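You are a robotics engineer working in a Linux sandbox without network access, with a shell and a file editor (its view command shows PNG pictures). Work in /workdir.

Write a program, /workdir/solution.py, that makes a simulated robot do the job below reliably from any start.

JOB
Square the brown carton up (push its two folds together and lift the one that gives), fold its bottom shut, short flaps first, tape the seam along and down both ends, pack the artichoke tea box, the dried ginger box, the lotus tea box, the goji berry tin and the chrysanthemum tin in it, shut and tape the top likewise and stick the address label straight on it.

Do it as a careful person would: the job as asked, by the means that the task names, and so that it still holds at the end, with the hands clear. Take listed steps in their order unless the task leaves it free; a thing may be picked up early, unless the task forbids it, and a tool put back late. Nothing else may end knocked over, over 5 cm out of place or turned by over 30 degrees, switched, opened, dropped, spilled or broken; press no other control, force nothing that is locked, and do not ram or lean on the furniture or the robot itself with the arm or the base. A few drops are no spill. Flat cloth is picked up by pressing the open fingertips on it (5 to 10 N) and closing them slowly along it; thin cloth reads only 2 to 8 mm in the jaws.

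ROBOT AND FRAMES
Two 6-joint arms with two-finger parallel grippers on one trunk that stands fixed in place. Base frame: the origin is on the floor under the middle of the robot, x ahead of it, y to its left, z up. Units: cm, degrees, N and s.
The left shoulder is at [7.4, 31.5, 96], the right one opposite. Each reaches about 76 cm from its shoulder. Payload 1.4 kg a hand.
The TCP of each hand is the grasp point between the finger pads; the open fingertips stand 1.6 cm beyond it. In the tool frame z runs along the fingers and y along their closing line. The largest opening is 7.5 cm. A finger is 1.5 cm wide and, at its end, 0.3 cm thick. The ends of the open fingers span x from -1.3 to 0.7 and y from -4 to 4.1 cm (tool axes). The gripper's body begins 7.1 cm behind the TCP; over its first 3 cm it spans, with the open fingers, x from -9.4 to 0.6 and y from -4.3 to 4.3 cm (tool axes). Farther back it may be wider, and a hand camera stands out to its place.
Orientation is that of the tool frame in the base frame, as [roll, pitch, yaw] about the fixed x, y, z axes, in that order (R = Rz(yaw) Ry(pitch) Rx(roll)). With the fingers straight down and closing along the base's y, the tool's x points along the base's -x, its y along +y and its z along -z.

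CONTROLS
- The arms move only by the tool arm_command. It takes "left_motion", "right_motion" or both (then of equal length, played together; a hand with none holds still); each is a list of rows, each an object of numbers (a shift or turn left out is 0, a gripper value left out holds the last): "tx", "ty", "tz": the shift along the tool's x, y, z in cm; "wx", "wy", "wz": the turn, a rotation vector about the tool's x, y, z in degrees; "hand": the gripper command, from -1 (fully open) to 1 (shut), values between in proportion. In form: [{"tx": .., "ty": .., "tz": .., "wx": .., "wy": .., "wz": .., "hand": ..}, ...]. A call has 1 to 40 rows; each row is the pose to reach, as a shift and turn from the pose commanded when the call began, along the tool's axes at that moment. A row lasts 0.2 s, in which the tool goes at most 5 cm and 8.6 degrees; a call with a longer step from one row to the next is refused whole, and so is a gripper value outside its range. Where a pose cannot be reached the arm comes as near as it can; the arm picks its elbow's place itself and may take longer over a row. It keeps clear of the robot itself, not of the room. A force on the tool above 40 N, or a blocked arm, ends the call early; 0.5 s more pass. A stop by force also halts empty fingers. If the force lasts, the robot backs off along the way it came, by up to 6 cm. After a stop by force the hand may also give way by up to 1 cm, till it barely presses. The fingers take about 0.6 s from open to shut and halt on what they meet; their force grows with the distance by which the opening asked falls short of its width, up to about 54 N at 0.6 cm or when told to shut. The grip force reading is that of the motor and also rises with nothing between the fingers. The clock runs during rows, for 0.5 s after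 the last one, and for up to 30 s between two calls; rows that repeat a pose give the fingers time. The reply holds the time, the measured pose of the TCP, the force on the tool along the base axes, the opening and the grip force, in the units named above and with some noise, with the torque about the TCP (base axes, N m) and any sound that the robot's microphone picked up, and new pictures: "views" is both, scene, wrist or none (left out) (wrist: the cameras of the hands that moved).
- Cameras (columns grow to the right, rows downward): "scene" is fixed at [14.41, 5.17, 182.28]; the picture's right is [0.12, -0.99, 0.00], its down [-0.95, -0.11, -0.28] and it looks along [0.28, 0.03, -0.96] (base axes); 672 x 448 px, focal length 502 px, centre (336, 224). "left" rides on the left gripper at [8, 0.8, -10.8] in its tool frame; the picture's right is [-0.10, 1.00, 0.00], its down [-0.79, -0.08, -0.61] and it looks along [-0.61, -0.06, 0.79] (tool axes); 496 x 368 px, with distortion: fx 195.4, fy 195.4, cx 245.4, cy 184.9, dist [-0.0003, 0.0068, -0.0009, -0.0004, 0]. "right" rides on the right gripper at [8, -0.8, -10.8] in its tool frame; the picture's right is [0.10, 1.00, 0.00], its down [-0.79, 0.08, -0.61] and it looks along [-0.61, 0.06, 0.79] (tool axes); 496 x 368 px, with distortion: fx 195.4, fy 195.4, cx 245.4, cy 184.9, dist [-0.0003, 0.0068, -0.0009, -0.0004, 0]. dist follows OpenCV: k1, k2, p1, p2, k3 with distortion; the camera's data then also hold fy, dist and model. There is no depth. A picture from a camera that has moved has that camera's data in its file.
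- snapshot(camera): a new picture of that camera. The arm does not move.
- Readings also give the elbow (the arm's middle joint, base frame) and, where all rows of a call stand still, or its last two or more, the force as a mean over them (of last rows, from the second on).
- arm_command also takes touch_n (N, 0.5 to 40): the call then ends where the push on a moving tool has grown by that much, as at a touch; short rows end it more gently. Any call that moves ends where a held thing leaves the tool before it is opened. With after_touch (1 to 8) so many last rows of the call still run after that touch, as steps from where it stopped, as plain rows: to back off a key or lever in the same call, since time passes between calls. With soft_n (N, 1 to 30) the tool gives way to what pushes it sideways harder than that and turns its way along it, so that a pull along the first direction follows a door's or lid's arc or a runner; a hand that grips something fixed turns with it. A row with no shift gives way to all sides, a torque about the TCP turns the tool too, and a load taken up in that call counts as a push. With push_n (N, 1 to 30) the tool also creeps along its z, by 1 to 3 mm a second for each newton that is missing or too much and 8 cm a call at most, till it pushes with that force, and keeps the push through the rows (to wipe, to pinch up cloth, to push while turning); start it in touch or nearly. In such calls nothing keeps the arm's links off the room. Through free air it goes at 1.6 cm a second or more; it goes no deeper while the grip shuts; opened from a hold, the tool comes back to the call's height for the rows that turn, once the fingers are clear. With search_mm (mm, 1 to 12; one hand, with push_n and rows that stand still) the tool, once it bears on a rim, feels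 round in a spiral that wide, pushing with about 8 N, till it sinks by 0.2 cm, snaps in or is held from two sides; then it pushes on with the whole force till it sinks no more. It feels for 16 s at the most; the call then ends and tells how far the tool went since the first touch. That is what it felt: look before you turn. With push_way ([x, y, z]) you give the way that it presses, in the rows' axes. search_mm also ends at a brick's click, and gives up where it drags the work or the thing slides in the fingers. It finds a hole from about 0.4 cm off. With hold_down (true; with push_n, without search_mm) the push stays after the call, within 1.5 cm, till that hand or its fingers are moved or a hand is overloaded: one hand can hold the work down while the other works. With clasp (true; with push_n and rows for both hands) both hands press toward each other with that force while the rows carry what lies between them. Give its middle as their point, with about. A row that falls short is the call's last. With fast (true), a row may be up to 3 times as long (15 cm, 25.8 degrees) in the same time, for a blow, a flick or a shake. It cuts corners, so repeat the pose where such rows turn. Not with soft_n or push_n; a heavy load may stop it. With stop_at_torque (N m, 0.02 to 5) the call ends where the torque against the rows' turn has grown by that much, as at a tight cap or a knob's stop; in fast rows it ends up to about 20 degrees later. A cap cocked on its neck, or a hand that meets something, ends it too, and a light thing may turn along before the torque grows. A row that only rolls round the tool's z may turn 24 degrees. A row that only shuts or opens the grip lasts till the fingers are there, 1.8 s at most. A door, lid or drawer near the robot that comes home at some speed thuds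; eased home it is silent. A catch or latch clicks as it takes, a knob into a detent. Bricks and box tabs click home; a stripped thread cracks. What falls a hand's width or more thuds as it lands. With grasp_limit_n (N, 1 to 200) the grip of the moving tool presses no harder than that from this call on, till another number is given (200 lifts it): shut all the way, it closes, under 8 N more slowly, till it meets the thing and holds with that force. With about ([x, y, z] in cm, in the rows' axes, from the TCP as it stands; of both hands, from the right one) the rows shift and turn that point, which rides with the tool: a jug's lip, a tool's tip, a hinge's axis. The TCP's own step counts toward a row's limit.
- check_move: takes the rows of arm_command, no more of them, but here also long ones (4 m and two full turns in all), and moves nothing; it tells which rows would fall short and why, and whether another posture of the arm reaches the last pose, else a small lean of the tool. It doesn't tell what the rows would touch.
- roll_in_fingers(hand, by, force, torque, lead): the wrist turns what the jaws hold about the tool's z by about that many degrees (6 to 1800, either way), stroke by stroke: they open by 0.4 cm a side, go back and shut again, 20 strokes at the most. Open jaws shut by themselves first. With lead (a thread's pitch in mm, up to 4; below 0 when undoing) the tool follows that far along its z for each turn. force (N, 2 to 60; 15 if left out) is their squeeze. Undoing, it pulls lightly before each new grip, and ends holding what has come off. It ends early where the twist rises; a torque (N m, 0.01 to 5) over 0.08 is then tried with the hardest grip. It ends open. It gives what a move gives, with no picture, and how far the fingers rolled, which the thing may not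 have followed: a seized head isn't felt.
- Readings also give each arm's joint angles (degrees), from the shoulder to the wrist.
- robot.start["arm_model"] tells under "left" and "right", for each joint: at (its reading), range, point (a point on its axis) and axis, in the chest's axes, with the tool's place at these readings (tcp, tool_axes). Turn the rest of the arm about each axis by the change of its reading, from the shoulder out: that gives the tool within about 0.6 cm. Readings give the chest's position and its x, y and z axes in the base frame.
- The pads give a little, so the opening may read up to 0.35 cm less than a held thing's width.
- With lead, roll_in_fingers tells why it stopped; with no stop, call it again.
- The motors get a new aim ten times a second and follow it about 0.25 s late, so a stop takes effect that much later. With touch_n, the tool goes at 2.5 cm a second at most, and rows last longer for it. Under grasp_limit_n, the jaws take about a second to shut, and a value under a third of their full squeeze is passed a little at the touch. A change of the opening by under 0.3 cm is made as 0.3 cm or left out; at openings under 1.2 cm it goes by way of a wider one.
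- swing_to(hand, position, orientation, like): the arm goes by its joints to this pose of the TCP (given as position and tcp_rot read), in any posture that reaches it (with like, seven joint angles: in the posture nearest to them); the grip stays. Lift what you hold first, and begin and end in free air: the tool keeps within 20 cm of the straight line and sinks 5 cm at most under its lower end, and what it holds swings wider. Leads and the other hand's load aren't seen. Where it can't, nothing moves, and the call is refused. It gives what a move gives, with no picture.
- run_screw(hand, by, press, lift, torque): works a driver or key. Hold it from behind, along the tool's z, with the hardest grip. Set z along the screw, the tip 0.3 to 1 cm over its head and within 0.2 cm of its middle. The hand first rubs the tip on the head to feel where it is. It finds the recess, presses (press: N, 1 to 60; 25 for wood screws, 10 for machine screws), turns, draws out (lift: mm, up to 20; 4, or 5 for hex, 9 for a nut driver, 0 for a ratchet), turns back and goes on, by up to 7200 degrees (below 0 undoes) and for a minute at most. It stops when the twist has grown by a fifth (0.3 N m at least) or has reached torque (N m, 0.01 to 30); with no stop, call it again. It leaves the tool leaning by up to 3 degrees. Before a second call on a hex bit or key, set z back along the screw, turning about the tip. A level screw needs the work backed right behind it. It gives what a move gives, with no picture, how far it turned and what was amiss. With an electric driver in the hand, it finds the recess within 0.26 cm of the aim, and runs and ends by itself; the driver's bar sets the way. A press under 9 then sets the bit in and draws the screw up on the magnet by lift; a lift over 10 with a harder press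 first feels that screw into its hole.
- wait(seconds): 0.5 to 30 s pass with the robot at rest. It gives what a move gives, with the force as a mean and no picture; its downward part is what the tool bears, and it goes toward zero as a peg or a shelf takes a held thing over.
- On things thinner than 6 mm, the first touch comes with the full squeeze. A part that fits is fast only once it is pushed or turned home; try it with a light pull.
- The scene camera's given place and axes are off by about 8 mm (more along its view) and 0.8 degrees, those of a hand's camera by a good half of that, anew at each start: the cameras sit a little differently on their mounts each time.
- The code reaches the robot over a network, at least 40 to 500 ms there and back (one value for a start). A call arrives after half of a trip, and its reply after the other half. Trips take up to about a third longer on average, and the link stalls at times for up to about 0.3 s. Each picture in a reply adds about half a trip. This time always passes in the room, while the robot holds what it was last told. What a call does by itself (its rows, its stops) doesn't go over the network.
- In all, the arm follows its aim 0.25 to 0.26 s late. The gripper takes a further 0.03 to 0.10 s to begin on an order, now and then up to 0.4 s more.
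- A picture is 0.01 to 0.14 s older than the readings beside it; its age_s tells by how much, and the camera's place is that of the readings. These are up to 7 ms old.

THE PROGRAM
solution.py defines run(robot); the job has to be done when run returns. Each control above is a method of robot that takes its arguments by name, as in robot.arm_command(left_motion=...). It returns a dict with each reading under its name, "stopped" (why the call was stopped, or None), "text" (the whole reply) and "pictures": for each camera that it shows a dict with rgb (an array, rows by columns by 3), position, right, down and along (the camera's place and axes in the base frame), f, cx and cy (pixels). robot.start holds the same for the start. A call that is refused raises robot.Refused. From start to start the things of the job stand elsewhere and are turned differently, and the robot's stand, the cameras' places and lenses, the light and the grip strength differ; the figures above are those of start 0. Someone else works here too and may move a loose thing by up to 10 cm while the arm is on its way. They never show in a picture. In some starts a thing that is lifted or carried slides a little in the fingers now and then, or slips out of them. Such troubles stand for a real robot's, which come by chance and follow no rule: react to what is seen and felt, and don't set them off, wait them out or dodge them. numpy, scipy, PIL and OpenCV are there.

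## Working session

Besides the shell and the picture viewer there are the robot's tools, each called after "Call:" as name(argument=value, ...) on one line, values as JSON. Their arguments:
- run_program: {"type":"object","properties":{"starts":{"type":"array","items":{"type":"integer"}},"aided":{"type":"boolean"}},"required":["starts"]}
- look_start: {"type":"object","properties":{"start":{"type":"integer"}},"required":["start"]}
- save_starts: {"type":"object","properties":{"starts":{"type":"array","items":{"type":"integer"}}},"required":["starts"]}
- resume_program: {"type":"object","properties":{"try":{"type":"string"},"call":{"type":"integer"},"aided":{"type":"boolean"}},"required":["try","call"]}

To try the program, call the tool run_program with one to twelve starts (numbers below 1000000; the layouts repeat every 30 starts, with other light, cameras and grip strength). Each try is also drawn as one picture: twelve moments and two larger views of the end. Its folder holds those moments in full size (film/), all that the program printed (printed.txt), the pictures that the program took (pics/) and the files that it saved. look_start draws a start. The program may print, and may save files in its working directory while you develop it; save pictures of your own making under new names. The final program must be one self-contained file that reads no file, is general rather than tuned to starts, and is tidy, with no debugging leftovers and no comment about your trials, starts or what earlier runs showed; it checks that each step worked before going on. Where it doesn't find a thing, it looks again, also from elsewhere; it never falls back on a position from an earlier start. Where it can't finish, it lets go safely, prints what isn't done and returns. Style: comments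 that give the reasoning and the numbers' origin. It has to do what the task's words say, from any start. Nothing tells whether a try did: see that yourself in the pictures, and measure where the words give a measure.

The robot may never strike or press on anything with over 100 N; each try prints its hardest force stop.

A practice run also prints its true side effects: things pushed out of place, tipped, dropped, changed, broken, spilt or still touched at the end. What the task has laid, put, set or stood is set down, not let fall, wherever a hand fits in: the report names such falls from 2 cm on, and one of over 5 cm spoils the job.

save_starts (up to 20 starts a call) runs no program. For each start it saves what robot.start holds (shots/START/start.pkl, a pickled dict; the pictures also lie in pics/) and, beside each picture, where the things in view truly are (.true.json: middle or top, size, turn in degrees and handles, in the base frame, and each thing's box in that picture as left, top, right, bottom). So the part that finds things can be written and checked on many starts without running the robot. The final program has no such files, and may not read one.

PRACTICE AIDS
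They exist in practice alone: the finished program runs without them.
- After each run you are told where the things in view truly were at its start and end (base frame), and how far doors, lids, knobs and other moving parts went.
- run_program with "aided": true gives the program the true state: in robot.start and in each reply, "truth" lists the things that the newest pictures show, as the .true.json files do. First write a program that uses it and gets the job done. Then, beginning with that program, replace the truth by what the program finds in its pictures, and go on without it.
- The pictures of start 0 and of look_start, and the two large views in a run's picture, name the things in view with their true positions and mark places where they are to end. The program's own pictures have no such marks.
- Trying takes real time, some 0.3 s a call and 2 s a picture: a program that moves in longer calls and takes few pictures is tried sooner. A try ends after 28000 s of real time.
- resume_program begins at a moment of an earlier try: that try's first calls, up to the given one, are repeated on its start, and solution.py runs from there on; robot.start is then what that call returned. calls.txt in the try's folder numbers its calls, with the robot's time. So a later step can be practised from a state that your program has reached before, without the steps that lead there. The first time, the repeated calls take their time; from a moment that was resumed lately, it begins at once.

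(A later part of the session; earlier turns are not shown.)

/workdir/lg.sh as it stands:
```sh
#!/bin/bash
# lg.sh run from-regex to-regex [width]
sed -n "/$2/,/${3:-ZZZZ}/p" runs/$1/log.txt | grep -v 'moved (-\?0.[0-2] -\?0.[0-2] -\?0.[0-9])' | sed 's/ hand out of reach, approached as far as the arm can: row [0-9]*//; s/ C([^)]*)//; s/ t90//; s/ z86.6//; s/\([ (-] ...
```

Call:
run_program(starts=[29,7,18,17,0,21,2], aided=true)

```text
start 29: the program ran to its end; ended at 221 s after 152 calls; force stops 0; side effects: hp box is still touched; hp box left bottom is still touched; hp box front bottom is still touched; picture: runs/026_start29/film.png
truly, at the start (base frame, cm): brown carton middle [46.8, 1.0, 74.2], turned -90.0 degrees; artichoke tea box middle [65.0, 31.5, 76.8], turned -90.0 degrees; brown carton inside top [42.3, 1.0, 81.8], turned -90.0 degrees; dried ginger box middle [57.6, 31.5, 76.8], turned -90.0 degrees; lotus tea box middle [50.2, 31.5, 76.8], turned -90.0 degrees; goji berry tin middle [62.8, 20.7, 76.8], turned -90.0 degrees; chrysanthemum tin middle [52.8, 20.7, 76.8], turned -90.0 degrees; address label middle [57.7, -31.5, 81.5], turned -90.0 degrees; brown carton right bottom flap middle [38.3, -17.5, 74.4], turned to -0.0 degrees (shut 90.0, open 0.0); brown carton back bottom flap middle [37.9, -14.0, 75.1], turned to 0.0 degrees (shut 90.0, open 0.0); label feeder middle [60.3, -31.5, 77.7], turned -90.0 degrees; red tape gun middle [39.3, 29.0, 76.9], turned -90.0 degrees; brown carton back wall middle [46.8, -14.0, 75.1], turned to 178.0 degrees (shut 90.0, open 0.0); water cooler cool paddle middle [64.3, 59.5, 80.1], turned to -0.0 degrees (shut 0.0, open 22.0); water cooler cold paddle middle [64.3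, 70.5, 80.1], turned to -0.0 degrees (shut 0.0, open 22.0); brown carton back top flap middle [55.7, -14.0, 75.1], turned to 0.0 degrees (shut 90.0, open 0.0)
truly, at the end (base frame, cm): brown carton middle [51.8, -1.5, 87.0], turned -100.0 degrees; artichoke tea box middle [65.0, 31.5, 76.8], turned -90.0 degrees; brown carton inside top [59.4, -2.6, 91.4], turned -100.0 degrees; dried ginger box middle [57.6, 31.5, 76.8], turned -90.0 degrees; lotus tea box middle [50.2, 31.5, 76.8], turned -90.0 degrees; goji berry tin middle [62.8, 20.7, 76.8], turned -90.0 degrees; chrysanthemum tin middle [52.8, 20.7, 76.8], turned -90.0 degrees; address label middle [57.7, -31.5, 81.5], turned -90.0 degrees; brown carton left bottom flap middle [60.6, 4.6, 90.5], turned to 102.4 degrees (shut 90.0, open 0.0); brown carton front bottom flap middle [53.6, -1.5, 95.4], turned to 26.9 degrees (shut 90.0, open 0.0); brown carton left wall middle [61.3, 8.1, 86.5], turned to 89.5 degrees (shut 90.0, open 0.0); brown carton right wall middle [57.4, -13.9, 87.3], turned to 89.5 degrees (shut 90.0, open 0.0); brown carton right top flap middle [57.3, -14.1, 78.8], turned to 1.4 degrees (shut 90.0, open 0.0); brown carton back bottom flap middle [65.7, -3.7, 95.6], turned to 19.9 degrees (shut 90.0, open 0.0); brown carton left top flap middle [61.2, 7.8, 78.0], turned to 0.5 degrees (shut 90.0, open 0.0); brown carton front top flap middle [51.1, -1.7, 78.1], turned to -9.1 degrees (shut 90.0, open 0.0)
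truly, parts that move: brown carton right bottom flap turns from 90 (shut) to 0 (open) degrees: -0 at the start, -0 to 127.4 on the way, 83 at the end; brown carton back bottom flap turns from 90 (shut) to 0 (open) degrees: 0 at the start, -17.8 to 50 on the way, 19.9 at the end; brown carton back wall turns from 90 (shut) to 0 (open) degrees: 178 at the start, 45 to 178 on the way, 90.2 at the end; water cooler cool paddle turns from 0 (shut) to 22 (open) degrees: -0 at the start, -0 to -0 on the way, -0 at the end; water cooler cold paddle turns from 0 (shut) to 22 (open) degrees: -0 at the start, -0 to -0 on the way, -0 at the end; brown carton back top flap turns from 90 (shut) to 0 (open) degrees: 0 at the start, -9.9 to 4.3 on the way, 0.8 at the end; brown carton left bottom flap turns from 90 (shut) to 0 (open) degrees: 0 at the start, 0 to 126.8 on the way, 102.4 at the end; brown carton right wall turns from 90 (shut) to 0 (open) degrees: 2 at the start, 2 to 135 on the way, 89.5 at the end

start 7: the program ran to its end; ended at 44 s after 44 calls; force stops 1, the hardest at 40 N; side effects: none; picture: runs/026_start7/film.png
truly, at the start (base frame, cm): brown carton middle [31.1, 0.5, 74.2], turned -84.0 degrees; artichoke tea box middle [55.0, 31.5, 76.8], turned -90.0 degrees; brown carton inside top [26.6, 0.0, 81.8], turned -84.0 degrees; dried ginger box middle [47.6, 31.5, 76.8], turned -90.0 degrees; lotus tea box middle [40.2, 31.5, 76.8], turned -90.0 degrees; goji berry tin middle [52.8, 20.7, 76.8], turned -90.0 degrees; chrysanthemum tin middle [42.8, 20.7, 76.8], turned -90.0 degrees; address label middle [41.8, -35.3, 81.5], turned -66.0 degrees; brown carton front bottom flap middle [22.2, -0.5, 74.2], turned to 0.0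 degrees (shut 90.0, open 0.0); brown carton left wall middle [30.7, 4.0, 74.8], turned to 2.0 degrees (shut 90.0, open 0.0); brown carton left bottom flap middle [22.3, 3.1, 74.8], turned to 0.0 degrees (shut 90.0, open 0.0); brown carton back wall middle [32.6, -14.4, 75.1], turned to 178.0 degrees (shut 90.0, open 0.0); brown carton back bottom flap middle [23.8, -15.4, 75.1], turned to 0.0 degrees (shut 90.0, open 0.0); brown carton front top flap middle [39.9, 1.4, 74.2], turned to 0.0 degrees (shut 90.0, open 0.0); brown carton left top flap middle [39.2, 4.9, 74.8], turned to 0.0 degrees (shut 90.0, open 0.0); brown carton back top flap middle [41.5, -13.5, 75.1], turned to 0.0 degrees (shut 90.0, open 0.0)
truly, at the end (base frame, cm): brown carton middle [33.2, 3.1, 74.2], turned -95.0 degrees; artichoke tea box middle [55.0, 31.5, 76.8], turned -90.0 degrees; brown carton inside top [28.8, 3.4, 81.9], turned -95.0 degrees; dried ginger box middle [47.6, 31.5, 76.8], turned -90.0 degrees; lotus tea box middle [40.2, 31.5, 76.8], turned -90.0 degrees; goji berry tin middle [52.8, 20.7, 76.8], turned -90.0 degrees; chrysanthemum tin middle [42.8, 20.7, 76.8], turned -90.0 degrees; address label middle [41.8, -35.3, 81.5], turned -66.0 degrees; brown carton left wall middle [33.5, 6.6, 74.8], turned to 2.0 degrees (shut 90.0, open 0.0); red tape gun middle [28.5, 29.4, 76.9], turned -92.0 degrees; brown carton right wall middle [31.8, -15.4, 74.4], turned to 2.0 degrees (shut 90.0, open 0.0); brown carton left bottom flap middle [25.0, 7.3, 74.8], turned to 0.4 degrees (shut 90.0, open 0.0); brown carton left top flap middle [42.0, 5.9, 74.8], turned to 0.0 degrees (shut 90.0, open 0.0); brown carton right bottom flap middle [23.3, -14.7, 74.4], turned to -0.0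 degrees (shut 90.0, open 0.0); brown carton back wall middle [32.1, -11.9, 75.1], turned to 178.0 degrees (shut 90.0, open 0.0); brown carton right top flap middle [40.2, -16.0, 74.4], turned to -0.0 degrees (shut 90.0, open 0.0)
truly, parts that move: brown carton front bottom flap turns from 90 (shut) to 0 (open) degrees: 0 at the start, 0 to 0 on the way, 0 at the end; brown carton left wall turns from 90 (shut) to 0 (open) degrees: 2 at the start, 2 to 2 on the way, 2 at the end; brown carton left bottom flap turns from 90 (shut) to 0 (open) degrees: 0 at the start, 0 to 0.4 on the way, 0.4 at the end; brown carton back wall turns from 90 (shut) to 0 (open) degrees: 178 at the start, 178 to 178 on the way, 178 at the end; brown carton back bottom flap turns from 90 (shut) to 0 (open) degrees: 0 at the start, 0 to 0 on the way, 0 at the end; brown carton front top flap turns from 90 (shut) to 0 (open) degrees: 0 at the start, 0 to 0 on the way, 0 at the end; brown carton left top flap turns from 90 (shut) to 0 (open) degrees: 0 at the start, 0 to 0 on the way, 0 at the end; brown carton back top flap turns from 90 (shut) to 0 (open) degrees: 0 at the start, 0 to 0 on the way, 0 at the end

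start 18: the program ran to its end; ended at 245 s after 154 calls; force stops 2, the hardest at 44 N; side effects: hp gun on the floor; hp box front bottom is still touched; hp box right is still touched; picture: runs/026_start18/film.png
truly, at the start (base frame, cm): brown carton middle [48.4, -0.9, 74.2], turned -85.0 degrees; artichoke tea box middle [70.0, 31.5, 76.8], turned -90.0 degrees; brown carton inside top [44.0, -1.3, 81.8], turned -85.0 degrees; dried ginger box middle [62.6, 31.5, 76.8], turned -90.0 degrees; lotus tea box middle [55.2, 31.5, 76.8], turned -90.0 degrees; goji berry tin middle [67.8, 20.7, 76.8], turned -90.0 degrees; chrysanthemum tin middle [57.8, 20.7, 76.8], turned -90.0 degrees; address label middle [56.6, -35.2, 81.5], turned -116.0 degrees; brown carton right bottom flap middle [41.6, -20.1, 74.4], turned to -0.0 degrees (shut 90.0, open 0.0); brown carton back bottom flap middle [40.9, -16.6, 75.1], turned to 0.0 degrees (shut 90.0, open 0.0); label feeder middle [58.9, -36.3, 77.7], turned -116.0 degrees; red tape gun middle [44.3, 29.0, 76.9], turned -90.0 degrees; brown carton back wall middle [49.8, -15.9, 75.1], turned to 178.0 degrees (shut 90.0, open 0.0); water cooler cool paddle middle [69.4, 59.5, 80.1], turned to -0.0 degrees (shut 0.0, open 22.0)
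truly, at the end (base frame, cm): brown carton middle [40.4, 36.7, 86.6], turned -111.0 degrees; artichoke tea box middle [71.5, 30.0, 76.8], turned -92.0 degrees; brown carton inside top [47.7, 33.9, 90.9], turned -111.0 degrees; dried ginger box middle [64.1, 30.3, 76.8], turned -92.0 degrees; lotus tea box middle [57.1, 30.5, 76.8], turned -96.0 degrees; goji berry tin middle [68.8, 19.3, 76.8], turned -93.0 degrees; chrysanthemum tin middle [58.8, 19.8, 76.8], turned -93.0 degrees; address label middle [56.6, -35.2, 81.5], turned -116.0 degrees; brown carton right wall middle [43.7, 23.8, 86.4], turned to 92.4 degrees (shut 90.0, open 0.0); brown carton left bottom flap middle [50.6, 41.1, 91.1], turned to 89.9 degrees (shut 90.0, open 0.0); brown carton right bottom flap middle [45.0, 27.4, 91.1], turned to 89.9 degrees (shut 90.0, open 0.0); brown carton left wall middle [51.7, 44.7, 86.4], turned to 92.4 degrees (shut 90.0, open 0.0); brown carton front bottom flap middle [44.1, 35.3, 91.6], turned to 90.2 degrees (shut 90.0, open 0.0); brown carton right top flap middle [43.5, 24.0, 78.0], turned to 0.9 degrees (shut 90.0, open 0.0); brown carton back bottom flap middle [52.6, 32.7, 94.0], turned to 46.3 degrees (shut 90.0, open 0.0); brown carton back wall middle [55.0, 31.8, 86.2], turned to 87.6 degrees (shut 90.0, open 0.0)
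truly, parts that move: brown carton right bottom flap turns from 90 (shut) to 0 (open) degrees: -0 at the start, -0 to 130.5 on the way, 89.9 at the end; brown carton back bottom flap turns from 90 (shut) to 0 (open) degrees: 0 at the start, -21 to 81.3 on the way, 46.3 at the end; brown carton back wall turns from 90 (shut) to 0 (open) degrees: 178 at the start, 45 to 178 on the way, 87.6 at the end; water cooler cool paddle turns from 0 (shut) to 22 (open) degrees: -0 at the start, -0 to -0 on the way, -0 at the end; brown carton left wall turns from 90 (shut) to 0 (open) degrees: 2 at the start, 2 to 95.3 on the way, 92.4 at the end; brown carton left top flap turns from 90 (shut) to 0 (open) degrees: 0 at the start, -1.8 to 0.8 on the way, -1.8 at the end; brown carton back top flap turns from 90 (shut) to 0 (open) degrees: 0 at the start, -2.3 to 19 on the way, 18.7 at the end; brown carton front top flap turns from 90 (shut) to 0 (open) degrees: 0 at the start, -9.9 to 19.4 on the way, 4.5 at the end

start 17: the program ran to its end; ended at 257 s after 179 calls; force stops 3, the hardest at 46 N; side effects: hp box front bottom is still touched; picture: runs/026_start17/film.png
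truly, at the start (base frame, cm): brown carton middle [41.7, -3.0, 74.2], turned -88.0 degrees; artichoke tea box middle [60.0, 26.5, 76.8], turned -90.0 degrees; brown carton inside top [37.3, -3.2, 81.8], turned -88.0 degrees; dried ginger box middle [52.6, 26.5, 76.8], turned -90.0 degrees; lotus tea box middle [45.2, 26.5, 76.8], turned -90.0 degrees; goji berry tin middle [57.8, 15.7, 76.8], turned -90.0 degrees; chrysanthemum tin middle [47.8, 15.7, 76.8], turned -90.0 degrees; address label middle [45.3, -36.8, 81.5], turned -85.0 degrees; label feeder middle [47.9, -36.6, 77.7], turned -85.0 degrees; brown carton right bottom flap middle [34.0, -21.9, 74.4], turned to -0.0 degrees (shut 90.0, open 0.0); brown carton back bottom flap middle [33.5, -18.4, 75.1], turned to 0.0 degrees (shut 90.0, open 0.0); brown carton right wall middle [42.5, -21.6, 74.4], turned to 2.0 degrees (shut 90.0, open 0.0); water cooler cool paddle middle [59.3, 54.5, 80.1], turned to -0.0 degrees (shut 0.0, open 22.0); water cooler cold paddle middle [59.3, 65.5, 80.1], turned to -0.0 degrees (shut 0.0, open 22.0); brown carton back wall middle [42.3, -18.0, 75.1], turned to 178.0 degrees (shut 90.0, open 0.0); red tape gun middle [34.3, 25.3, 76.9], turned -90.0 degrees
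truly, at the end (base frame, cm): brown carton middle [36.0, -14.1, 92.2], turned -99.0 degrees; artichoke tea box middle [60.0, 26.5, 76.8], turned -90.0 degrees; dried ginger box middle [52.6, 26.5, 76.8], turned -90.0 degrees; lotus tea box middle [45.2, 26.5, 76.8], turned -90.0 degrees; goji berry tin middle [57.8, 15.7, 76.8], turned -90.0 degrees; chrysanthemum tin middle [47.8, 15.7, 76.8], turned -90.0 degrees; brown carton front bottom flap middle [38.9, -15.5, 100.5], turned to -4.9 degrees (shut 90.0, open 0.0); red tape gun middle [35.1, 26.7, 76.9], turned -94.0 degrees; brown carton right bottom flap middle [43.8, -29.0, 95.8], turned to 6.5 degrees (shut 90.0, open 0.0); brown carton left bottom flap middle [46.6, -8.8, 98.0], turned to 23.0 degrees (shut 90.0, open 0.0); brown carton right wall middle [40.6, -28.1, 88.0], turned to 72.5 degrees (shut 90.0, open 0.0); brown carton back bottom flap middle [52.5, -21.6, 94.2], turned to -8.0 degrees (shut 90.0, open 0.0); brown carton back wall middle [48.8, -20.1, 86.2], turned to 107.4 degrees (shut 90.0, open 0.0); brown carton left wall middle [44.3, -6.2, 90.4], turned to 72.5 degrees (shut 90.0, open 0.0); brown carton front top flap middle [32.8, -12.7, 84.0], turned to -1.1 degrees (shut 90.0, open 0.0); brown carton right top flap middle [37.4, -27.2, 80.2], turned to -8.0 degrees (shut 90.0, open 0.0)
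truly, parts that move: brown carton right bottom flap turns from 90 (shut) to 0 (open) degrees: -0 at the start, -0 to 23 on the way, 6.5 at the end; brown carton back bottom flap turns from 90 (shut) to 0 (open) degrees: 0 at the start, -19.6 to 0 on the way, -8 at the end; brown carton right wall turns from 90 (shut) to 0 (open) degrees: 2 at the start, 2 to 135 on the way, 72.5 at the end; water cooler cool paddle turns from 0 (shut) to 22 (open) degrees: -0 at the start, -0 to -0 on the way, -0 at the end; water cooler cold paddle turns from 0 (shut) to 22 (open) degrees: -0 at the start, -0 to -0 on the way, -0 at the end; brown carton back wall turns from 90 (shut) to 0 (open) degrees: 178 at the start, 45 to 178 on the way, 107.4 at the end; brown carton back top flap turns from 90 (shut) to 0 (open) degrees: 0 at the start, 0 to 6.5 on the way, 6.5 at the end; brown carton left wall turns from 90 (shut) to 0 (open) degrees: 2 at the start, 2 to 109.9 on the way, 72.5 at the end

start 0: the program ran to its end; ended at 222 s after 150 calls; force stops 0; side effects: none; picture: runs/026_start0/film.png
truly, at the start (base frame, cm): brown carton middle [44.8, 3.5, 74.2], turned -79.0 degrees; artichoke tea box middle [65.2, 36.1, 76.8], turned -91.0 degrees; brown carton inside top [40.4, 2.6, 81.8], turned -79.0 degrees; dried ginger box middle [57.9, 36.2, 76.8], turned -91.0 degrees; lotus tea box middle [50.5, 36.3, 76.8], turned -91.0 degrees; goji berry tin middle [62.9, 25.4, 76.8], turned -91.0 degrees; chrysanthemum tin middle [52.9, 25.5, 76.8], turned -91.0 degrees; address label middle [55.8, -31.3, 81.5], turned -77.0 degrees; brown carton right bottom flap middle [40.1, -16.4, 74.4], turned to -0.0 degrees (shut 90.0, open 0.0);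 brown carton back bottom flap middle [39.0, -13.0, 75.1], turned to 0.0 degrees (shut 90.0, open 0.0); label feeder middle [58.3, -30.7, 77.7], turned -77.0 degrees; red tape gun middle [39.3, 34.0, 76.9], turned -90.0 degrees; brown carton back wall middle [47.7, -11.2, 75.1], turned to 178.0 degrees (shut 90.0, open 0.0)
truly, at the end (base frame, cm): brown carton middle [48.7, 0.0, 89.5], turned -103.0 degrees; artichoke tea box middle [65.2, 36.1, 76.8], turned -91.0 degrees; dried ginger box middle [57.9, 36.2, 76.8], turned -91.0 degrees; lotus tea box middle [50.5, 36.3, 76.8], turned -91.0 degrees; goji berry tin middle [62.9, 25.4, 76.8], turned -91.0 degrees; chrysanthemum tin middle [52.9, 25.5, 76.8], turned -91.0 degrees; address label middle [55.8, -31.3, 81.5], turned -77.0 degrees; brown carton left wall middle [51.2, 11.0, 81.9], turned to 90.7 degrees (shut 90.0, open 0.0); brown carton right wall middle [46.3, -10.9, 81.8], turned to 90.7 degrees (shut 90.0, open 0.0); brown carton right bottom flap middle [51.7, -8.1, 81.9], turned to 89.9 degrees (shut 90.0, open 0.0); brown carton left top flap middle [42.9, 12.7, 81.9], turned to 1.4 degrees (shut 90.0, open 0.0); brown carton right top flap middle [38.0, -9.0, 81.9], turned to 0.0 degrees (shut 90.0, open 0.0); brown carton front bottom flap middle [53.6, -1.1, 85.7], turned to 90.2 degrees (shut 90.0, open 0.0); brown carton back bottom flap middle [53.7, -0.9, 78.0], turned to 90.1 degrees (shut 90.0, open 0.0); brown carton back wall middle [48.8, 0.2, 74.2], turned to 89.3 degrees (shut 90.0, open 0.0); brown carton front top flap middle [40.0, 1.9, 89.5], turned to 0.8 degrees (shut 90.0, open 0.0)
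truly, parts that move: brown carton right bottom flap turns from 90 (shut) to 0 (open) degrees: -0 at the start, -0 to 129.5 on the way, 89.9 at the end; brown carton back bottom flap turns from 90 (shut) to 0 (open) degrees: 0 at the start, -21 to 90.3 on the way, 90.1 at the end; brown carton back wall turns from 90 (shut) to 0 (open) degrees: 178 at the start, 45 to 178 on the way, 89.3 at the end; brown carton left bottom flap turns from 90 (shut) to 0 (open) degrees: 0 at the start, 0 to 123 on the way, 89.9 at the end; brown carton left wall turns from 90 (shut) to 0 (open) degrees: 2 at the start, 2 to 135 on the way, 90.7 at the end; brown carton left top flap turns from 90 (shut) to 0 (open) degrees: 0 at the start, 0 to 1.5 on the way, 1.4 at the end; brown carton back top flap turns from 90 (shut) to 0 (open) degrees: 0 at the start, -0.6 to 3.3 on the way, 0.1 at the end; brown carton front top flap turns from 90 (shut) to 0 (open) degrees: 0 at the start, 0 to 2.6 on the way, 0.8 at the end

start 21: the program ran to its end; ended at 254 s after 170 calls; force stops 0; side effects: hp box right is still touched; picture: runs/026_start21/film.png
truly, at the start (base frame, cm): brown carton middle [36.4, 4.1, 74.2], turned -84.0 degrees; artichoke tea box middle [55.0, 36.5, 76.8], turned -90.0 degrees; brown carton inside top [32.0, 3.7, 81.8], turned -84.0 degrees; dried ginger box middle [47.6, 36.5, 76.8], turned -90.0 degrees; lotus tea box middle [40.2, 36.5, 76.8], turned -90.0 degrees; goji berry tin middle [52.8, 25.7, 76.8], turned -90.0 degrees; chrysanthemum tin middle [42.8, 25.7, 76.8], turned -90.0 degrees; address label middle [44.5, -27.7, 81.5], turned -93.0 degrees; brown carton front bottom flap middle [27.6, 3.2, 74.2], turned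 to 0.0 degrees (shut 90.0, open 0.0); brown carton left bottom flap middle [27.6, 6.8, 74.8], turned to 0.0 degrees (shut 90.0, open 0.0); brown carton back bottom flap middle [29.1, -11.7, 75.1], turned to 0.0 degrees (shut 90.0, open 0.0); brown carton left wall middle [36.1, 7.6, 74.8], turned to 2.0 degrees (shut 90.0, open 0.0); brown carton back wall middle [37.9, -10.8, 75.1], turned to 178.0 degrees (shut 90.0, open 0.0); brown carton left top flap middle [44.5, 8.4, 74.8], turned to 0.0 degrees (shut 90.0, open 0.0); brown carton front top flap middle [45.3, 5.0, 74.2], turned to 0.0 degrees (shut 90.0, open 0.0); brown carton back top flap middle [46.7, -9.9, 75.1], turned to 0.0 degrees (shut 90.0, open 0.0)
truly, at the end (base frame, cm): brown carton middle [45.1, -0.1, 86.6], turned -96.0 degrees; artichoke tea box middle [55.0, 36.5, 76.8], turned -90.0 degrees; brown carton inside top [52.8, -0.8, 91.1], turned -96.0 degrees; dried ginger box middle [47.6, 36.5, 76.8], turned -90.0 degrees; lotus tea box middle [40.2, 36.5, 76.8], turned -90.0 degrees; goji berry tin middle [52.8, 25.7, 76.8], turned -90.0 degrees; chrysanthemum tin middle [42.8, 25.7, 76.8], turned -90.0 degrees; address label middle [44.5, -27.7, 81.5], turned -93.0 degrees; brown carton left wall middle [53.9, 10.3, 86.6], turned to 90.2 degrees (shut 90.0, open 0.0); brown carton right wall middle [51.7, -11.9, 86.6], turned to 90.2 degrees (shut 90.0, open 0.0); brown carton left top flap middle [53.9, 10.3, 78.1], turned to 0.4 degrees (shut 90.0, open 0.0); brown carton right top flap middle [51.7, -11.9, 78.1], turned to 0.6 degrees (shut 90.0, open 0.0); brown carton left bottom flap middle [53.5, 6.5, 91.3], turned to 89.9 degrees (shut 90.0, open 0.0); brown carton right bottom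 flap middle [52.0, -8.1, 91.3], turned to 89.9 degrees (shut 90.0, open 0.0); label feeder middle [47.1, -27.8, 77.7], turned -93.0 degrees; brown carton front top flap middle [45.0, -0.1, 77.8], turned to -1.1 degrees (shut 90.0, open 0.0)
truly, parts that move: brown carton front bottom flap turns from 90 (shut) to 0 (open) degrees: 0 at the start, 0 to 90.3 on the way, 90.2 at the end; brown carton left bottom flap turns from 90 (shut) to 0 (open) degrees: 0 at the start, 0 to 122.7 on the way, 89.9 at the end; brown carton back bottom flap turns from 90 (shut) to 0 (open) degrees: 0 at the start, -22.9 to 90.3 on the way, 90.2 at the end; brown carton left wall turns from 90 (shut) to 0 (open) degrees: 2 at the start, 2 to 103.6 on the way, 90.2 at the end; brown carton back wall turns from 90 (shut) to 0 (open) degrees: 178 at the start, 45 to 178 on the way, 89.9 at the end; brown carton left top flap turns from 90 (shut) to 0 (open) degrees: 0 at the start, 0 to 1.6 on the way, 0.4 at the end; brown carton front top flap turns from 90 (shut) to 0 (open) degrees: 0 at the start, -1.5 to 1.2 on the way, -1.1 at the end; brown carton back top flap turns from 90 (shut) to 0 (open) degrees: 0 at the start, -2.1 to 1.5 on the way, -0.1 at the end

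start 2: the program ran to its end; ended at 248 s after 152 calls; force stops 0; side effects: hp box left bottom is still touched; hp box back bottom is still touched; picture: runs/026_start2/film.png
truly, at the start (base frame, cm): brown carton middle [41.8, 1.0, 74.2], turned -90.0 degrees; artichoke tea box middle [49.6, 37.0, 76.8], turned -5.0 degrees; brown carton inside top [37.3, 1.0, 81.8], turned -90.0 degrees; dried ginger box middle [49.0, 29.6, 76.8], turned -5.0 degrees; lotus tea box middle [48.4, 22.2, 76.8], turned -5.0 degrees; goji berry tin middle [60.2, 33.9, 76.8], turned -5.0 degrees; chrysanthemum tin middle [59.4, 23.9, 76.8], turned -5.0 degrees; address label middle [52.7, -31.5, 81.5], turned -90.0 degrees; brown carton back bottom flap middle [32.9, -14.0, 75.1], turned to 0.0 degrees (shut 90.0, open 0.0); brown carton front bottom flap middle [32.9, 1.0, 74.2], turned to 0.0 degrees (shut 90.0, open 0.0); brown carton back wall middle [41.8, -14.0, 75.1], turned to 178.0 degrees (shut 90.0, open 0.0); brown carton left bottom flap middle [33.3, 4.5, 74.8], turned to 0.0 degrees (shut 90.0, open 0.0); brown carton left wall middle [41.8, 4.5, 74.8], turned to 2.0 degrees (shut 90.0, open 0.0); brown carton back top flap middle [50.7, -14.0, 75.1], turned to 0.0 degrees (shut 90.0, open 0.0); brown carton front top flap middle [50.7, 1.0, 74.2], turned to 0.0 degrees (shut 90.0, open 0.0); brown carton left top flap middle [50.3, 4.5, 74.8], turned to 0.0 degrees (shut 90.0, open 0.0)
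truly, at the end (base frame, cm): brown carton middle [38.7, -17.1, 88.8], turned -52.0 degrees; artichoke tea box middle [49.6, 37.0, 76.8], turned -5.0 degrees; brown carton inside top [45.3, -12.1, 92.0], turned -52.0 degrees; dried ginger box middle [49.0, 29.6, 76.8], turned -5.0 degrees; lotus tea box middle [48.4, 22.2, 76.8], turned -5.0 degrees; goji berry tin middle [60.2, 33.9, 76.8], turned -5.0 degrees; chrysanthemum tin middle [59.4, 23.9, 76.8], turned -5.0 degrees; address label middle [52.7, -31.5, 81.5], turned -90.0 degrees; brown carton back wall middle [52.8, -11.4, 86.5], turned to 105.9 degrees (shut 90.0, open 0.0); brown carton back top flap middle [51.7, -12.3, 77.7], turned to 0.4 degrees (shut 90.0, open 0.0); brown carton left wall middle [39.0, -5.4, 87.6], turned to 74.1 degrees (shut 90.0, open 0.0); brown carton front top flap middle [37.6, -18.0, 80.0], turned to -1.4 degrees (shut 90.0, open 0.0); brown carton right top flap middle [51.5, -24.0, 79.3], turned to -0.9 degrees (shut 90.0, open 0.0); brown carton left top flap middle [37.9, -6.2, 79.3], turned to 0.1 degrees (shut 90.0, open 0.0); brown carton back bottom flap middle [54.8, -9.9, 94.9], turned to -18.5 degrees (shut 90.0, open 0.0); brown carton right wall middle [52.6, -23.2, 87.7], turned to 74.1 degrees (shut 90.0, open 0.0)
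truly, parts that move: brown carton back bottom flap turns from 90 (shut) to 0 (open) degrees: 0 at the start, -36.1 to 1.2 on the way, -18.5 at the end; brown carton front bottom flap turns from 90 (shut) to 0 (open) degrees: 0 at the start, -2.1 to 39.2 on the way, 8.5 at the end; brown carton back wall turns from 90 (shut) to 0 (open) degrees: 178 at the start, 45 to 178 on the way, 105.9 at the end; brown carton left bottom flap turns from 90 (shut) to 0 (open) degrees: 0 at the start, -13.4 to 14.4 on the way, -3.2 at the end; brown carton left wall turns from 90 (shut) to 0 (open) degrees: 2 at the start, 2 to 124.1 on the way, 74.1 at the end; brown carton back top flap turns from 90 (shut) to 0 (open) degrees: 0 at the start, -2.5 to 3.1 on the way, 0.4 at the end; brown carton front top flap turns from 90 (shut) to 0 (open) degrees: 0 at the start, -10.5 to 0.3 on the way, -1.4 at the end; brown carton left top flap turns from 90 (shut) to 0 (open) degrees: 0 at the start, 0 to 0.1 on the way, 0.1 at the end
```

```bash
cd /workdir; ./lg.sh 026_start0 'lbf=6' | sed -n '3,$p' | cut -c1-140; echo; ./lg.sh 026_start21 '== 4' | cut -c1-140
```

```text
69 pinched |l(0 -.2 1.5) |r(.1 .1 0) w0.27 y-39 rbf=80 bbf=-5
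70 roll40 |l(-.2 -.3 .7) |r(0 -.1 -.1) w0.27 y-38 rbf=88 bbf=-5 lbf=97 fbf=38
73 hook |l(.7 .1 .8) |r(.0 -.1 -.1) w0.27 y-38 rbf=86 bbf=-6 lbf=87 fbf=44
75 far25 |l(.1 .1 .8) |r(.2 0 -.1) w0.27 y-38 rbf=86 bbf=22 lbf=87 fbf=44 5.5
76 far70 |l(-1.0 -.1 -1.3) |r(-.1 0 -.2) w0.27 y-37 bbf=84 fbf=52 6.9
77 far90 |l(0 .1 .2) |r(-.2 0 -.2) w0.27 y-38 bbf=87 fbf=52 7.9
78 roll76 |l(.0 .0 -.1) |r(-.2 .1 0) w0.27 y-38 fbf=75
82 above |l(.1 0 -.1) |r(.0 -.1 -.2) y-38 fbf=36
84 near90 |l(.1 0 -.1) |r(-.2 .1 .2) w3.15 y-38 
88  see (42.9 3.8 -38.0) moved (-.5 .4 1.0) 
== 4 taping the bottom: call 88, clock 116, cpu 2.6
   >> 99  heard: rip
99 tack |l(-.2 0 -.7) |r(-.1 .1 .1) y-38  (-.5 .5 1.6)
   >> 100  heard: rip, rip
   >> 101  heard: snap
102 tacked |l(0 -.1 .9) |r(.0 0 -.3) y-38 
106 before |l(0 .2 .7) |r(.2 .0 -.1) y-38  (.2 -14.4 -3.3)
   >> 108  heard: rip, rip
108 wall |l(.0 .3 .1) |r(.2 .0 -.1) y-42  (.0 -12.0 -3.6)
109 tape |l(.1 -.1 0) |r(.2 .0 -.1) y-42  (.3 -12.0 2.5)
   >> 111  heard: rip
111 tape |l(0 -.4 -.1) |r(.2 .0 -.1) y-42  (-.2 -10.0 1.5)
   >> 113  heard: rip, rip, rip, rip
113 tape |l(-.1 .5 0) |r(.2 .0 -.1) y-42  (0 3.7 1.6)
   >> 116  heard: rip, rip
116 tape |l(-.1 -.1 .5) |r(.1 -.1 -.1) y-42  (.1 14.5 1.8)
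118 tape |l(0 -.4 .3) |r(.1 -.1 -.1) y-41  (-.2 12.8 -.7)
120 tape |l(.2 -.7 .5) |r(.1 -.1 -.1) y-41  (.1 12.9 -4.9)
124 torn |l(.2 .1 .2) |r(.1 -.1 -.1) y-41  (.4 15.0 9.0)
   >> 126  heard: snap
133  see (44.1 4.5 -41.0) moved (.4 1.3 -3.0) 
== 5 laying it on its side: call 133, clock 200, cpu 4.3
place (51.1 -1.5 -15.0) ease 2.2
138 clasp |l(0 0 -.1) w6.48 |r(-.2 0 .2) w6.51 y-43 
139 lay1 |l(-.2 .0 -.4) w6.48 |r(-.2 -.1 -.5) w6.51 y-44 
140 lay2 |l(-.3 .3 -.4) w6.48 |r(.1 .8 .4) w6.52 y-31 t111 
141 lay3 |l(-.1 .1 -.4) w6.48 |r(.1 .8 .7) w6.51 y-15 t139 
142 lay4 |l(0 .2 .3) w6.48 |r(.2 .8 1.1) w6.51 y-16 t139 
143 lay5 |l(.0 .4 .3) w6.48 |r(-.8 .4 .9) w6.51 y-15 t144 
144 lay6 |l(.2 .2 .3) w6.48 |r(-.4 1.1 .9) w6.52 y-18 t174 
145 lay7 |l(-.2 .1 -.1) w6.50 |r(-.1 1.6 1.7) w6.50 y-12 t178 
TROUBLE carton tilt 180

== 4 taping the bottom: call 108, clock 139, cpu 3.6
119 tack |l(-.2 .0 -.8) w2.19 |r(0 .0 .1) w3.24 y-39  (-.6 .6 1.5)
   >> 120  heard: rip, rip
   >> 121  heard: snap
122 tacked |l(0 .0 .9) w2.19 |r(.1 0 -.5) w3.24 y-39 
126 before |l(.2 0 .7) w2.19 |r(.1 .0 .0) y-39  (.5 -14.5 -3.3)
   >> 128  heard: rip
128 wall |l(.2 .1 .5) w2.19 |r(.1 .0 .0) y-39  (.4 -12.6 -3.5)
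129 tape |l(.1 -.2 .3) w2.19 |r(.1 .0 .0) y-40  (.3 -12.8 2.6)
   >> 131  heard: rip
131 tape |l(.1 -.2 0) w2.19 |r(.1 .0 .0) y-40  (0 -10.5 1.5)
   >> 133  heard: rip, rip, rip, rip
133 tape |l(0 .5 -.1) w2.19 |r(.1 .0 .0) y-40  (.1 3.0 1.4)
   >> 136  heard: rip, rip
136 tape |l(.1 -.1 .7) w2.19 |r(-.1 -.1 .0) y-40  (.3 13.9 1.8)
138 tape |l(.1 -.4 .4) w2.19 |r(-.1 -.1 .0) y-40  (-.1 12.2 -.6)
140 tape |l(.2 -.6 .4) w2.19 |r(-.1 -.1 .0) y-40  (.0 12.3 -5.1)
   >> 144  heard: snap
144 torn |l(.1 .2 .4) w2.19 |r(-.1 -.1 .0) y-40  (.3 15.1 9.0)
153  see (42.6 5.8 -40.0) moved (.2 .4 -1.0) 
== 5 laying it on its side: call 153, clock 230, cpu 5.3
place (48.2 .0 -14.9) ease 2.1
158 clasp |l(.1 .1 .3) w6.48 |r(-.4 .3 .3) w6.48 y-45 
159 lay1 |l(.1 .0 -.1) w6.48 |r(-.4 .4 -.1) w6.48 y-47 
160 lay2 |l(.4 .2 .0) w6.51 |r(-.6 1.0 .2) w6.48 y-31 t100 
161 lay3 |l(.2 -.3 .2) w6.48 |r(-.2 1.0 .6) w6.48 y-10 t93 
162 lay4 |l(.3 -.2 1.3) w6.51 |r(-.2 .9 1.2) w6.48 y-10 
163 lay5 |l(.7 -.3 2.6) w6.48 |r(-.1 .8 1.3) w6.53 y-10 t91 
164 lay6 |l(1.1 -1.0 4.5) w6.48 |r(.9 .8 1.5) w6.53 y-7 t92 
165 lay7 |l(1.2 -.9 6.7) w6.48 |r(.9 1.3 3.6) w6.53 y-7 t92 
TROUBLE carton tilt 90
```

View /workdir/runs/026_start0/film.png

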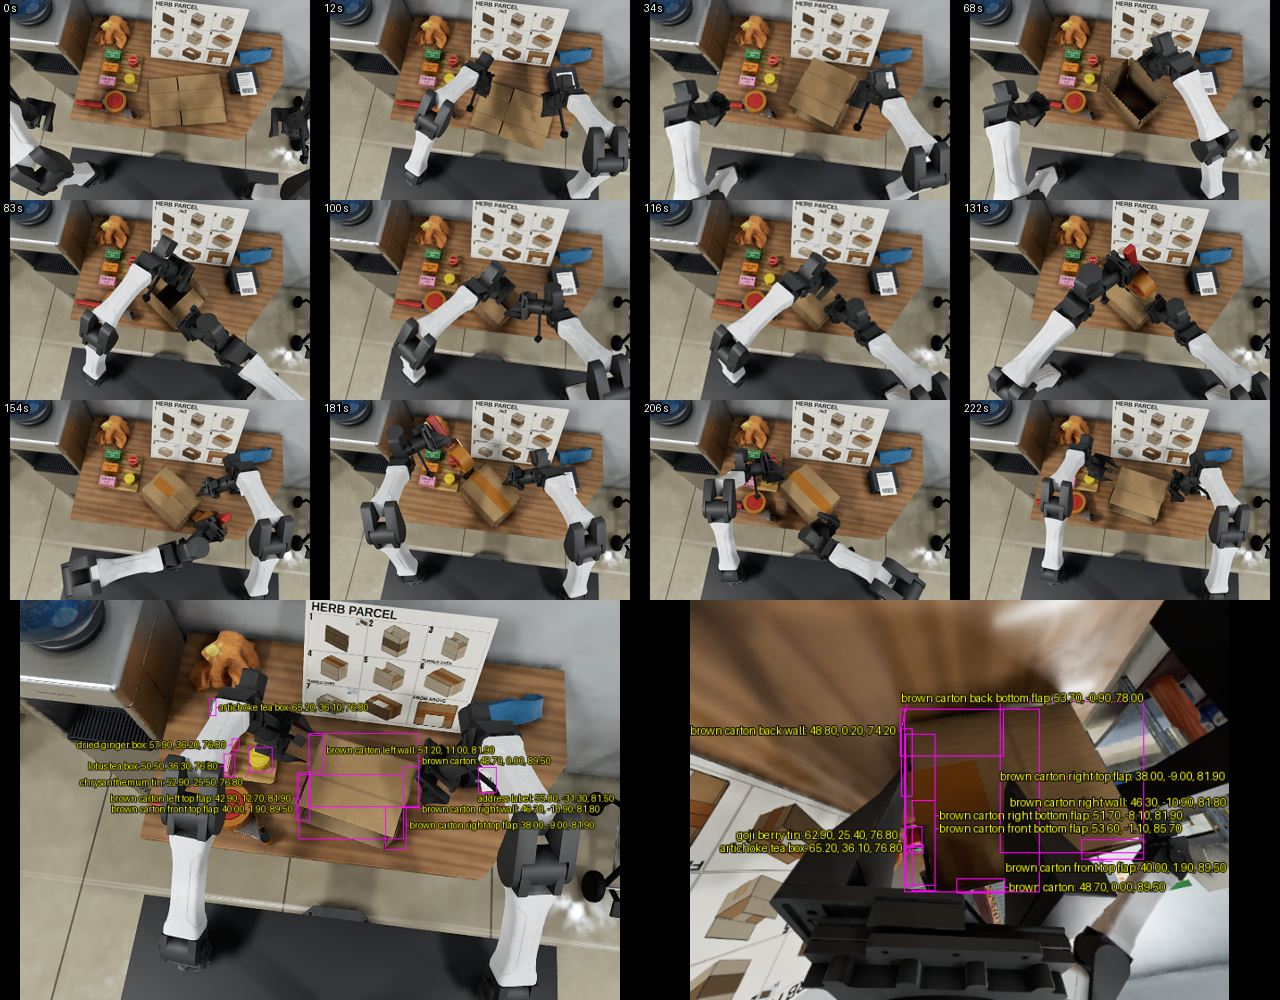

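```bash
cd /workdir; ./lg.sh 026_start29 'holder' '== 4' | cut -c1-130; echo; ./lg.sh 026_start18 '== 1' '== 4' | grep -v ' short[0-9]'| cut -c1-150; echo; ./lg.sh 026_start2 '== 1' 'short35' | cut -c1-130
```

```text
68 holder |l(0 .1 1.4) |r(0 0 .2) w4.00 y-37 rbf=82 lbf=93
69 pinched |l(-.1 -.1 1.4) |r(.3 -.1 .1) w0.28 y-37 rbf=83 lbf=93
70 roll40 |l(-.1 -.1 1.2) |r(.3 0 .5) w0.28 y-36 rbf=85 lbf=95 fbf=35
73 hook |l(.4 0 .5) |r(.3 .0 .5) w0.28 y-35 rbf=84 lbf=88 fbf=42
75 far25 |l(.3 .2 .5) |r(.1 .1 .5) w0.25 y-34 rbf=85 bbf=18 lbf=88 fbf=42 5.5
76 far70 |l(1.2 .3 .7) |r(-.8 -.3 .3) w0.25 y-31 rbf=87 bbf=39 lbf=87 fbf=50 7.0
77 far90 |l(1.9 .2 2.4) |r(-.9 -.2 .4) w0.25 y-31 rbf=87 bbf=42 lbf=87 fbf=50 8.0
78 roll76 |l(2.4 .5 2.0) |r(-.2 .2 3.5) w0.60 y-30 t96 rbf=88 bbf=50 btf=-10 lbf=87 fbf=52
82 above |l(1.8 .5 1.0) |r(.1 -.1 -.3) w3.20 y-26 rbf=87 bbf=42 btf=-4 lbf=86 fbf=28
84 near90 |l(1.7 .5 1.0) |r(-.6 -1.5 -.8) w3.17 y-26 rbf=101 bbf=42 btf=-4 lbf=86 fbf=28
88  see (39.5 5.9 -25.0) moved (-4.0 .4 12.0) z86.7 rbf=108 bbf=29 lbf=84 fbf=27
== 4 taping the bottom: call 88, clock 118, cpu 2.7

== 1 squaring the carton: call 4, clock 2, cpu .1
place (47.9 -3.9 -18.8) ease 2.3
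   carton STALE
18  see (45.9 -11.0 -19.0) moved (.4 .1 -.2) z74.2 t0 bw=178
19 landed |l(.2 .0 .8) |r(.2 .0 1.0) w1.38 y-19 t0 bw=178 (.0 11.3 .1) (.0 -26.8 .5)
21 touch |l(.1 .0 .1) |r(-.2 .4 .1) w1.36 y-19 t0 bw=178 (.1 11.3 .2) (-.2 -26.4 .6)
22 th10 |l(0 -.2 .0) |r(-.1 .0 -.1) w1.31 y-20 t3 bw=177 span .33
23 th11 |l(-.1 -.4 .1) |r(-.1 .4 .1) w1.27 y-20 t0 bw=169 span .96
24 th20 |l(0 -.2 .0) |r(.1 .2 -.1) w1.31 y-19 t0 bw=160 span .97
25 th35 |l(.0 -.1 .0) |r(.2 .1 .0) w1.33 y-19 t0 bw=145 span 1.87
place (46.5 -10.4 -16.6) ease 3.0
27 shift |l(.2 1.0 0) |r(.1 -.2 -.1) w1.38 y-18 t0 bw=92
31 over |r(0 .3 .1) w1.43 y-17 t0 bw=45
36  see (46.2 -11.1 -16.0) moved (-.1 -.8 .6) z74.2 t0 
== 2 standing it bottom up: call 36, clock 55, cpu 1.0
place (44.7 2.6 -41.3) ease .7
43 pinch |r(.4 .3 1.0) w0.28 y-17 t6 bbf=-21
44 hang |r(.1 -.3 -.2) w0.28 y-41 t74 bbf=-12
45 down |r(-.7 .5 .7) w0.28 y-40 
50  see (44.6 2.8 -39.0) moved (-.2 .1 2.3) bbf=-5
== 3 folding the bottom shut: call 50, clock 78, cpu 1.9
63  see (44.7 2.9 -38.0) moved (0 .0 1.0) rbf=70 bbf=-5 lbf=64
68 holder |l(0 -.1 1.1) |r(0 -.1 .3) w4.00 y-39 rbf=81 bbf=-5 lbf=86
69 pinched |l(0 .0 1.1) |r(0 -.1 .2) w0.25 y-39 rbf=81 bbf=-5 lbf=86
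70 roll40 |l(-.2 0 .7) |r(-.1 0 .2) w0.25 y-38 rbf=85 bbf=-5 lbf=88 fbf=38
73 hook |l(.5 .2 .3) |r(0 .1 .2) w0.25 y-38 rbf=85 bbf=-5 lbf=88 fbf=44
75 far25 |l(.2 .3 .5) |r(.1 .1 .1) w0.25 y-38 rbf=85 bbf=19 lbf=88 fbf=45 5.5
76 far70 |l(.8 .4 .1) |r(-.7 -.1 -.1) w0.25 y-35 rbf=87 bbf=49 lbf=87 fbf=53 6.9
77 far90 |l(2.2 .2 1.1) |r(-1.1 -.2 -.1) w0.25 y-35 rbf=87 bbf=46 lbf=87 fbf=53 7.9
   >> 78 stopped in row 8 (left hand): the arm was blocked; the commanded pose is now the measured one
78 roll76 |l(.0 .0 .0) |r(.0 .0 .0) w0.25 y-34 bbf=33 fbf=76
82 above |l(-.3 0 -.2) |r(.1 .2 -.3) w3.15 y-34 rbf=86 bbf=36 lbf=86 fbf=37
84 near90 |l(-.5 0 -.3) |r(.0 -1.2 -.3) w3.15 y-35 rbf=86 bbf=33 lbf=86 fbf=37
88  see (38.6 9.5 -12.0) moved (-8.9 1.5 26.0) z86.1 t88 rbf=86 bbf=24 lbf=86 fbf=37
== 4 taping the bottom: call 88, clock 133, cpu 2.7

== 1 squaring the carton: call 4, clock 2, cpu .1
place (35.5 -3.5 -4.2) ease 2.8
14  see (35.4 -10.6 -5.0) moved (.5 .4 -.8) z74.2 t0 bw=178
19 landed |l(.1 -.1 1.3) |r(.2 .0 .8) w1.39 y-5 t0 bw=178 (.0 11.3 .6) (.0 -26.8 .3)
21 touch |l(-.1 -1.1 .4) |r(-.4 1.0 .2) w1.39 y-7 t0 bw=178 (-.1 10.2 .9) (-.4 -25.8 .5)
22 th10 |l(.1 -.1 .0) |r(.3 .3 .0) w1.32 y-6 t2 bw=175 span .56
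23 th11 |l(.3 -.4 .1) |r(.0 .5 .1) w1.25 y-6 t0 bw=169 span 1.11
24 th20 |l(.3 -.2 0) |r(-.4 .3 -.1) w1.32 y-7 t0 bw=161 span 1.12
25 th35 |l(.2 0 0) |r(-.2 .0 -.1) w1.35 y-7 t0 bw=146 span 1.91
place (46.8 -3.6 -4.8) ease 2.6
27 shift |l(-.1 -1.6 .2) |r(-1.1 -.2 -1.0) w1.39 y-10 t3 bw=66
31 over |r(-.2 -1.1 .0) w1.39 y-11 t0 bw=45
36  see (46.0 -3.2 -11.0) moved (-.8 .3 -6.2) z74.2 t0 bw=88
== 2 standing it bottom up: call 36, clock 56, cpu .9
place (43.4 2.2 -42.0) ease 1.8
43 pinch |r(.4 0 .7) w0.26 y-13 t4 bbf=-23
44 hang |r(0 -.3 -.4) w0.26 y-44 t74 bbf=-13 bw=94
45 down |r(-.9 .4 .8) w0.26 y-44 bw=92 btf=3
50  see (43.4 3.2 -44.0) moved (-.7 .7 -2.0) bbf=-6 bw=92
== 3 folding the bottom shut: call 50, clock 78, cpu 1.7
56 short35 |l(0 1.2 .4) |r(-.1 -.2 -.2) y-42 bbf=-6 bw=92 lbf=14 rbf=32 (5.2 4.1)
```

```bash
cd /workdir; ./lg.sh 026_start7 '== 1' | cut -c1-150; echo; ./lg.sh 026_start17 '== 1' 'short35' | cut -c1-150; echo; ./lg.sh 026_start21 '== 1' '== 2' | cut -c1-130
```

```text
== 1 squaring the carton: call 4, clock 2, cpu .1
place (33.2 3.4 -3.5) ease .4
14  see (32.5 -4.4 -5.0) moved (-.1 -.3 -1.5) z74.2 t0 bw=178
19 landed |l(.1 -.1 .9) |r(.1 .2 1.7) w1.31 y-5 t0 bw=178 (.0 11.3 .1) (.0 -26.8 1.2)
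place (32.8 3.6 -4.1) ease .4
   >> 28 stopped in row 6 (right hand): the force on the tool passed its limit at 40 N (the readings are from after the stop); the commanded pose is n
28 landed |l(.0 .0 .0) |r(.0 .0 .0) w1.41 y-5 t0 bw=178 (.0 11.3 1.3) (.0 -26.8 1.6)
place (32.6 3.3 -2.9) ease .4
39 landed |l(.2 -.1 .9) |r(.2 .0 1.7) w1.31 y-5 t0 bw=178 (.0 11.3 .1) (.0 -26.8 1.2)
TROUBLE the carton does not stay square

== 1 squaring the carton: call 4, clock 2, cpu .1
place (35.1 -2.8 -5.0) ease .8
14  see (35.0 -10.3 -3.0) moved (.6 0 2.0) z74.2 t0 bw=178
29 landed |l(.2 0 .8) |r(.1 0 1.2) w1.34 y-5 t0 bw=178 (.0 11.3 .1) (.0 -26.8 .7)
31 touch |l(.1 -2.1 .6) |r(-.2 2.0 1.0) w1.41 y-4 t0 bw=178 (.1 9.1 .7) (-.2 -24.8 1.8)
32 th10 |l(-1.4 -1.5 .2) |r(-1.1 3.6 .9) w1.41 y-2 t1 bw=178 span 5.08
37  see (33.8 -12.2 -2.0) moved (-.6 -2.2 3.0) z74.2 t0 bw=178
place (37.2 -1.1 -10.8) ease .8
47  see (35.0 -9.2 -11.0) moved (-.7 -.8 -.2) z74.2 t0 bw=178
57  see (35.3 -9.1 -10.0) moved (-.4 -.7 .8) z74.2 t0 bw=178
62 landed |l(.2 0 .8) |r(.1 0 .6) w1.39 y-10 t0 bw=178 (.0 11.3 .0) (.0 -26.8 .1)
64 touch |l(-.2 -.9 .1) |r(-.4 .4 .1) w1.36 y-10 t0 bw=178 (-.2 10.4 .1) (-.4 -26.4 .2)
65 th10 |l(.0 -.3 .0) |r(.3 .1 0) w1.31 y-9 t1 bw=172 span .54
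66 th11 |l(.2 -.7 .2) |r(.4 .5 .2) w1.23 y-9 t0 bw=169 span 1.34
67 th20 |l(.1 -.4 .1) |r(.4 .3 .1) w1.30 y-9 t0 bw=160 span 1.30
68 th35 |l(.0 -.1 .0) |r(.4 -.1 -.2) w1.34 y-9 t0 bw=146 span 1.83
place (45.9 -8.6 -11.7) ease 2.4
70 shift |l(-1.4 -.3 -.1) |r(-1.0 .4 .0) w1.41 y-12 t0 bw=84
74 over |r(-.3 -1.2 .4) w1.41 y-13 t0 bw=45
79  see (45.1 -9.3 -13.0) moved (-.7 -.8 -1.3) z74.2 t0 
== 2 standing it bottom up: call 79, clock 95, cpu 1.8
place (42.1 .9 -40.3) ease 1.2
86 pinch |r(.4 .2 1.1) w0.46 y-16 t5 bbf=-20
87 hang |r(0 -.1 -.3) w0.34 y-43 t77 bbf=-11
88 down |r(-.8 .3 .4) w0.37 y-40 t92 
93  see (40.9 1.2 -40.0) moved (-1.2 -.5 .3) z86.8 bbf=-5
== 3 folding the bottom shut: call 93, clock 117, cpu 2.7
99 short35 |l(.2 1.2 .3) |r(.0 -1.5 -1.3) y-39 t91 rbf=21 bbf=-5 lbf=16 (5.1 4.5)

== 1 squaring the carton: call 4, clock 3, cpu .1
place (33.0 7.0 -3.4) ease .8
14  see (33.0 -.8 -2.0) moved (.5 -.2 1.4) z74.2 t0 bw=178
24  see (33.0 -.8 -2.0) moved (.5 -.2 1.4) z74.2 t0 bw=178
34  see (32.8 -.7 -3.0) moved (.3 -.2 .4) z74.2 t0 bw=178
39 landed |l(.0 .0 .6) |r(.1 0 1.0) w1.35 y-3 t0 bw=178 (.0 11.3 -.1) (.0 -26.8 .5)
41 touch |l(-.4 -1.0 .0) |r(.1 1.0 .5) w1.43 y-2 t0 bw=178 (-.4 10.3 -.1) (.1 -25.8 1.0)
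42 th10 |l(.0 -.2 .1) |r(-.3 .1 -.3) w1.46 y-3 t1 bw=173 span .35
43 th11 |l(.1 -.3 .1) |r(-.1 .3 .0) w1.51 y-2 t0 bw=170 span .75
44 th20 |l(.0 -.2 .1) |r(0 .1 -.1) w1.49 y-2 t0 bw=161 span .79
45 th35 |l(.0 -.1 .1) |r(0 -.1 -.2) w1.46 y-2 t0 bw=146 span 1.54
place (43.9 2.5 1.9) ease 1.0
47 shift |l(-1.4 -.2 .0) |r(-1.2 -.1 .1) w1.43 y2 t0 bw=87
51 over |r(-.2 -1.0 .3) w1.40 y2 t0 bw=45
56  see (43.2 1.1 2.0) moved (-.7 -1.3 .1) z74.2 t0 
== 2 standing it bottom up: call 56, clock 66, cpu 1.3
```

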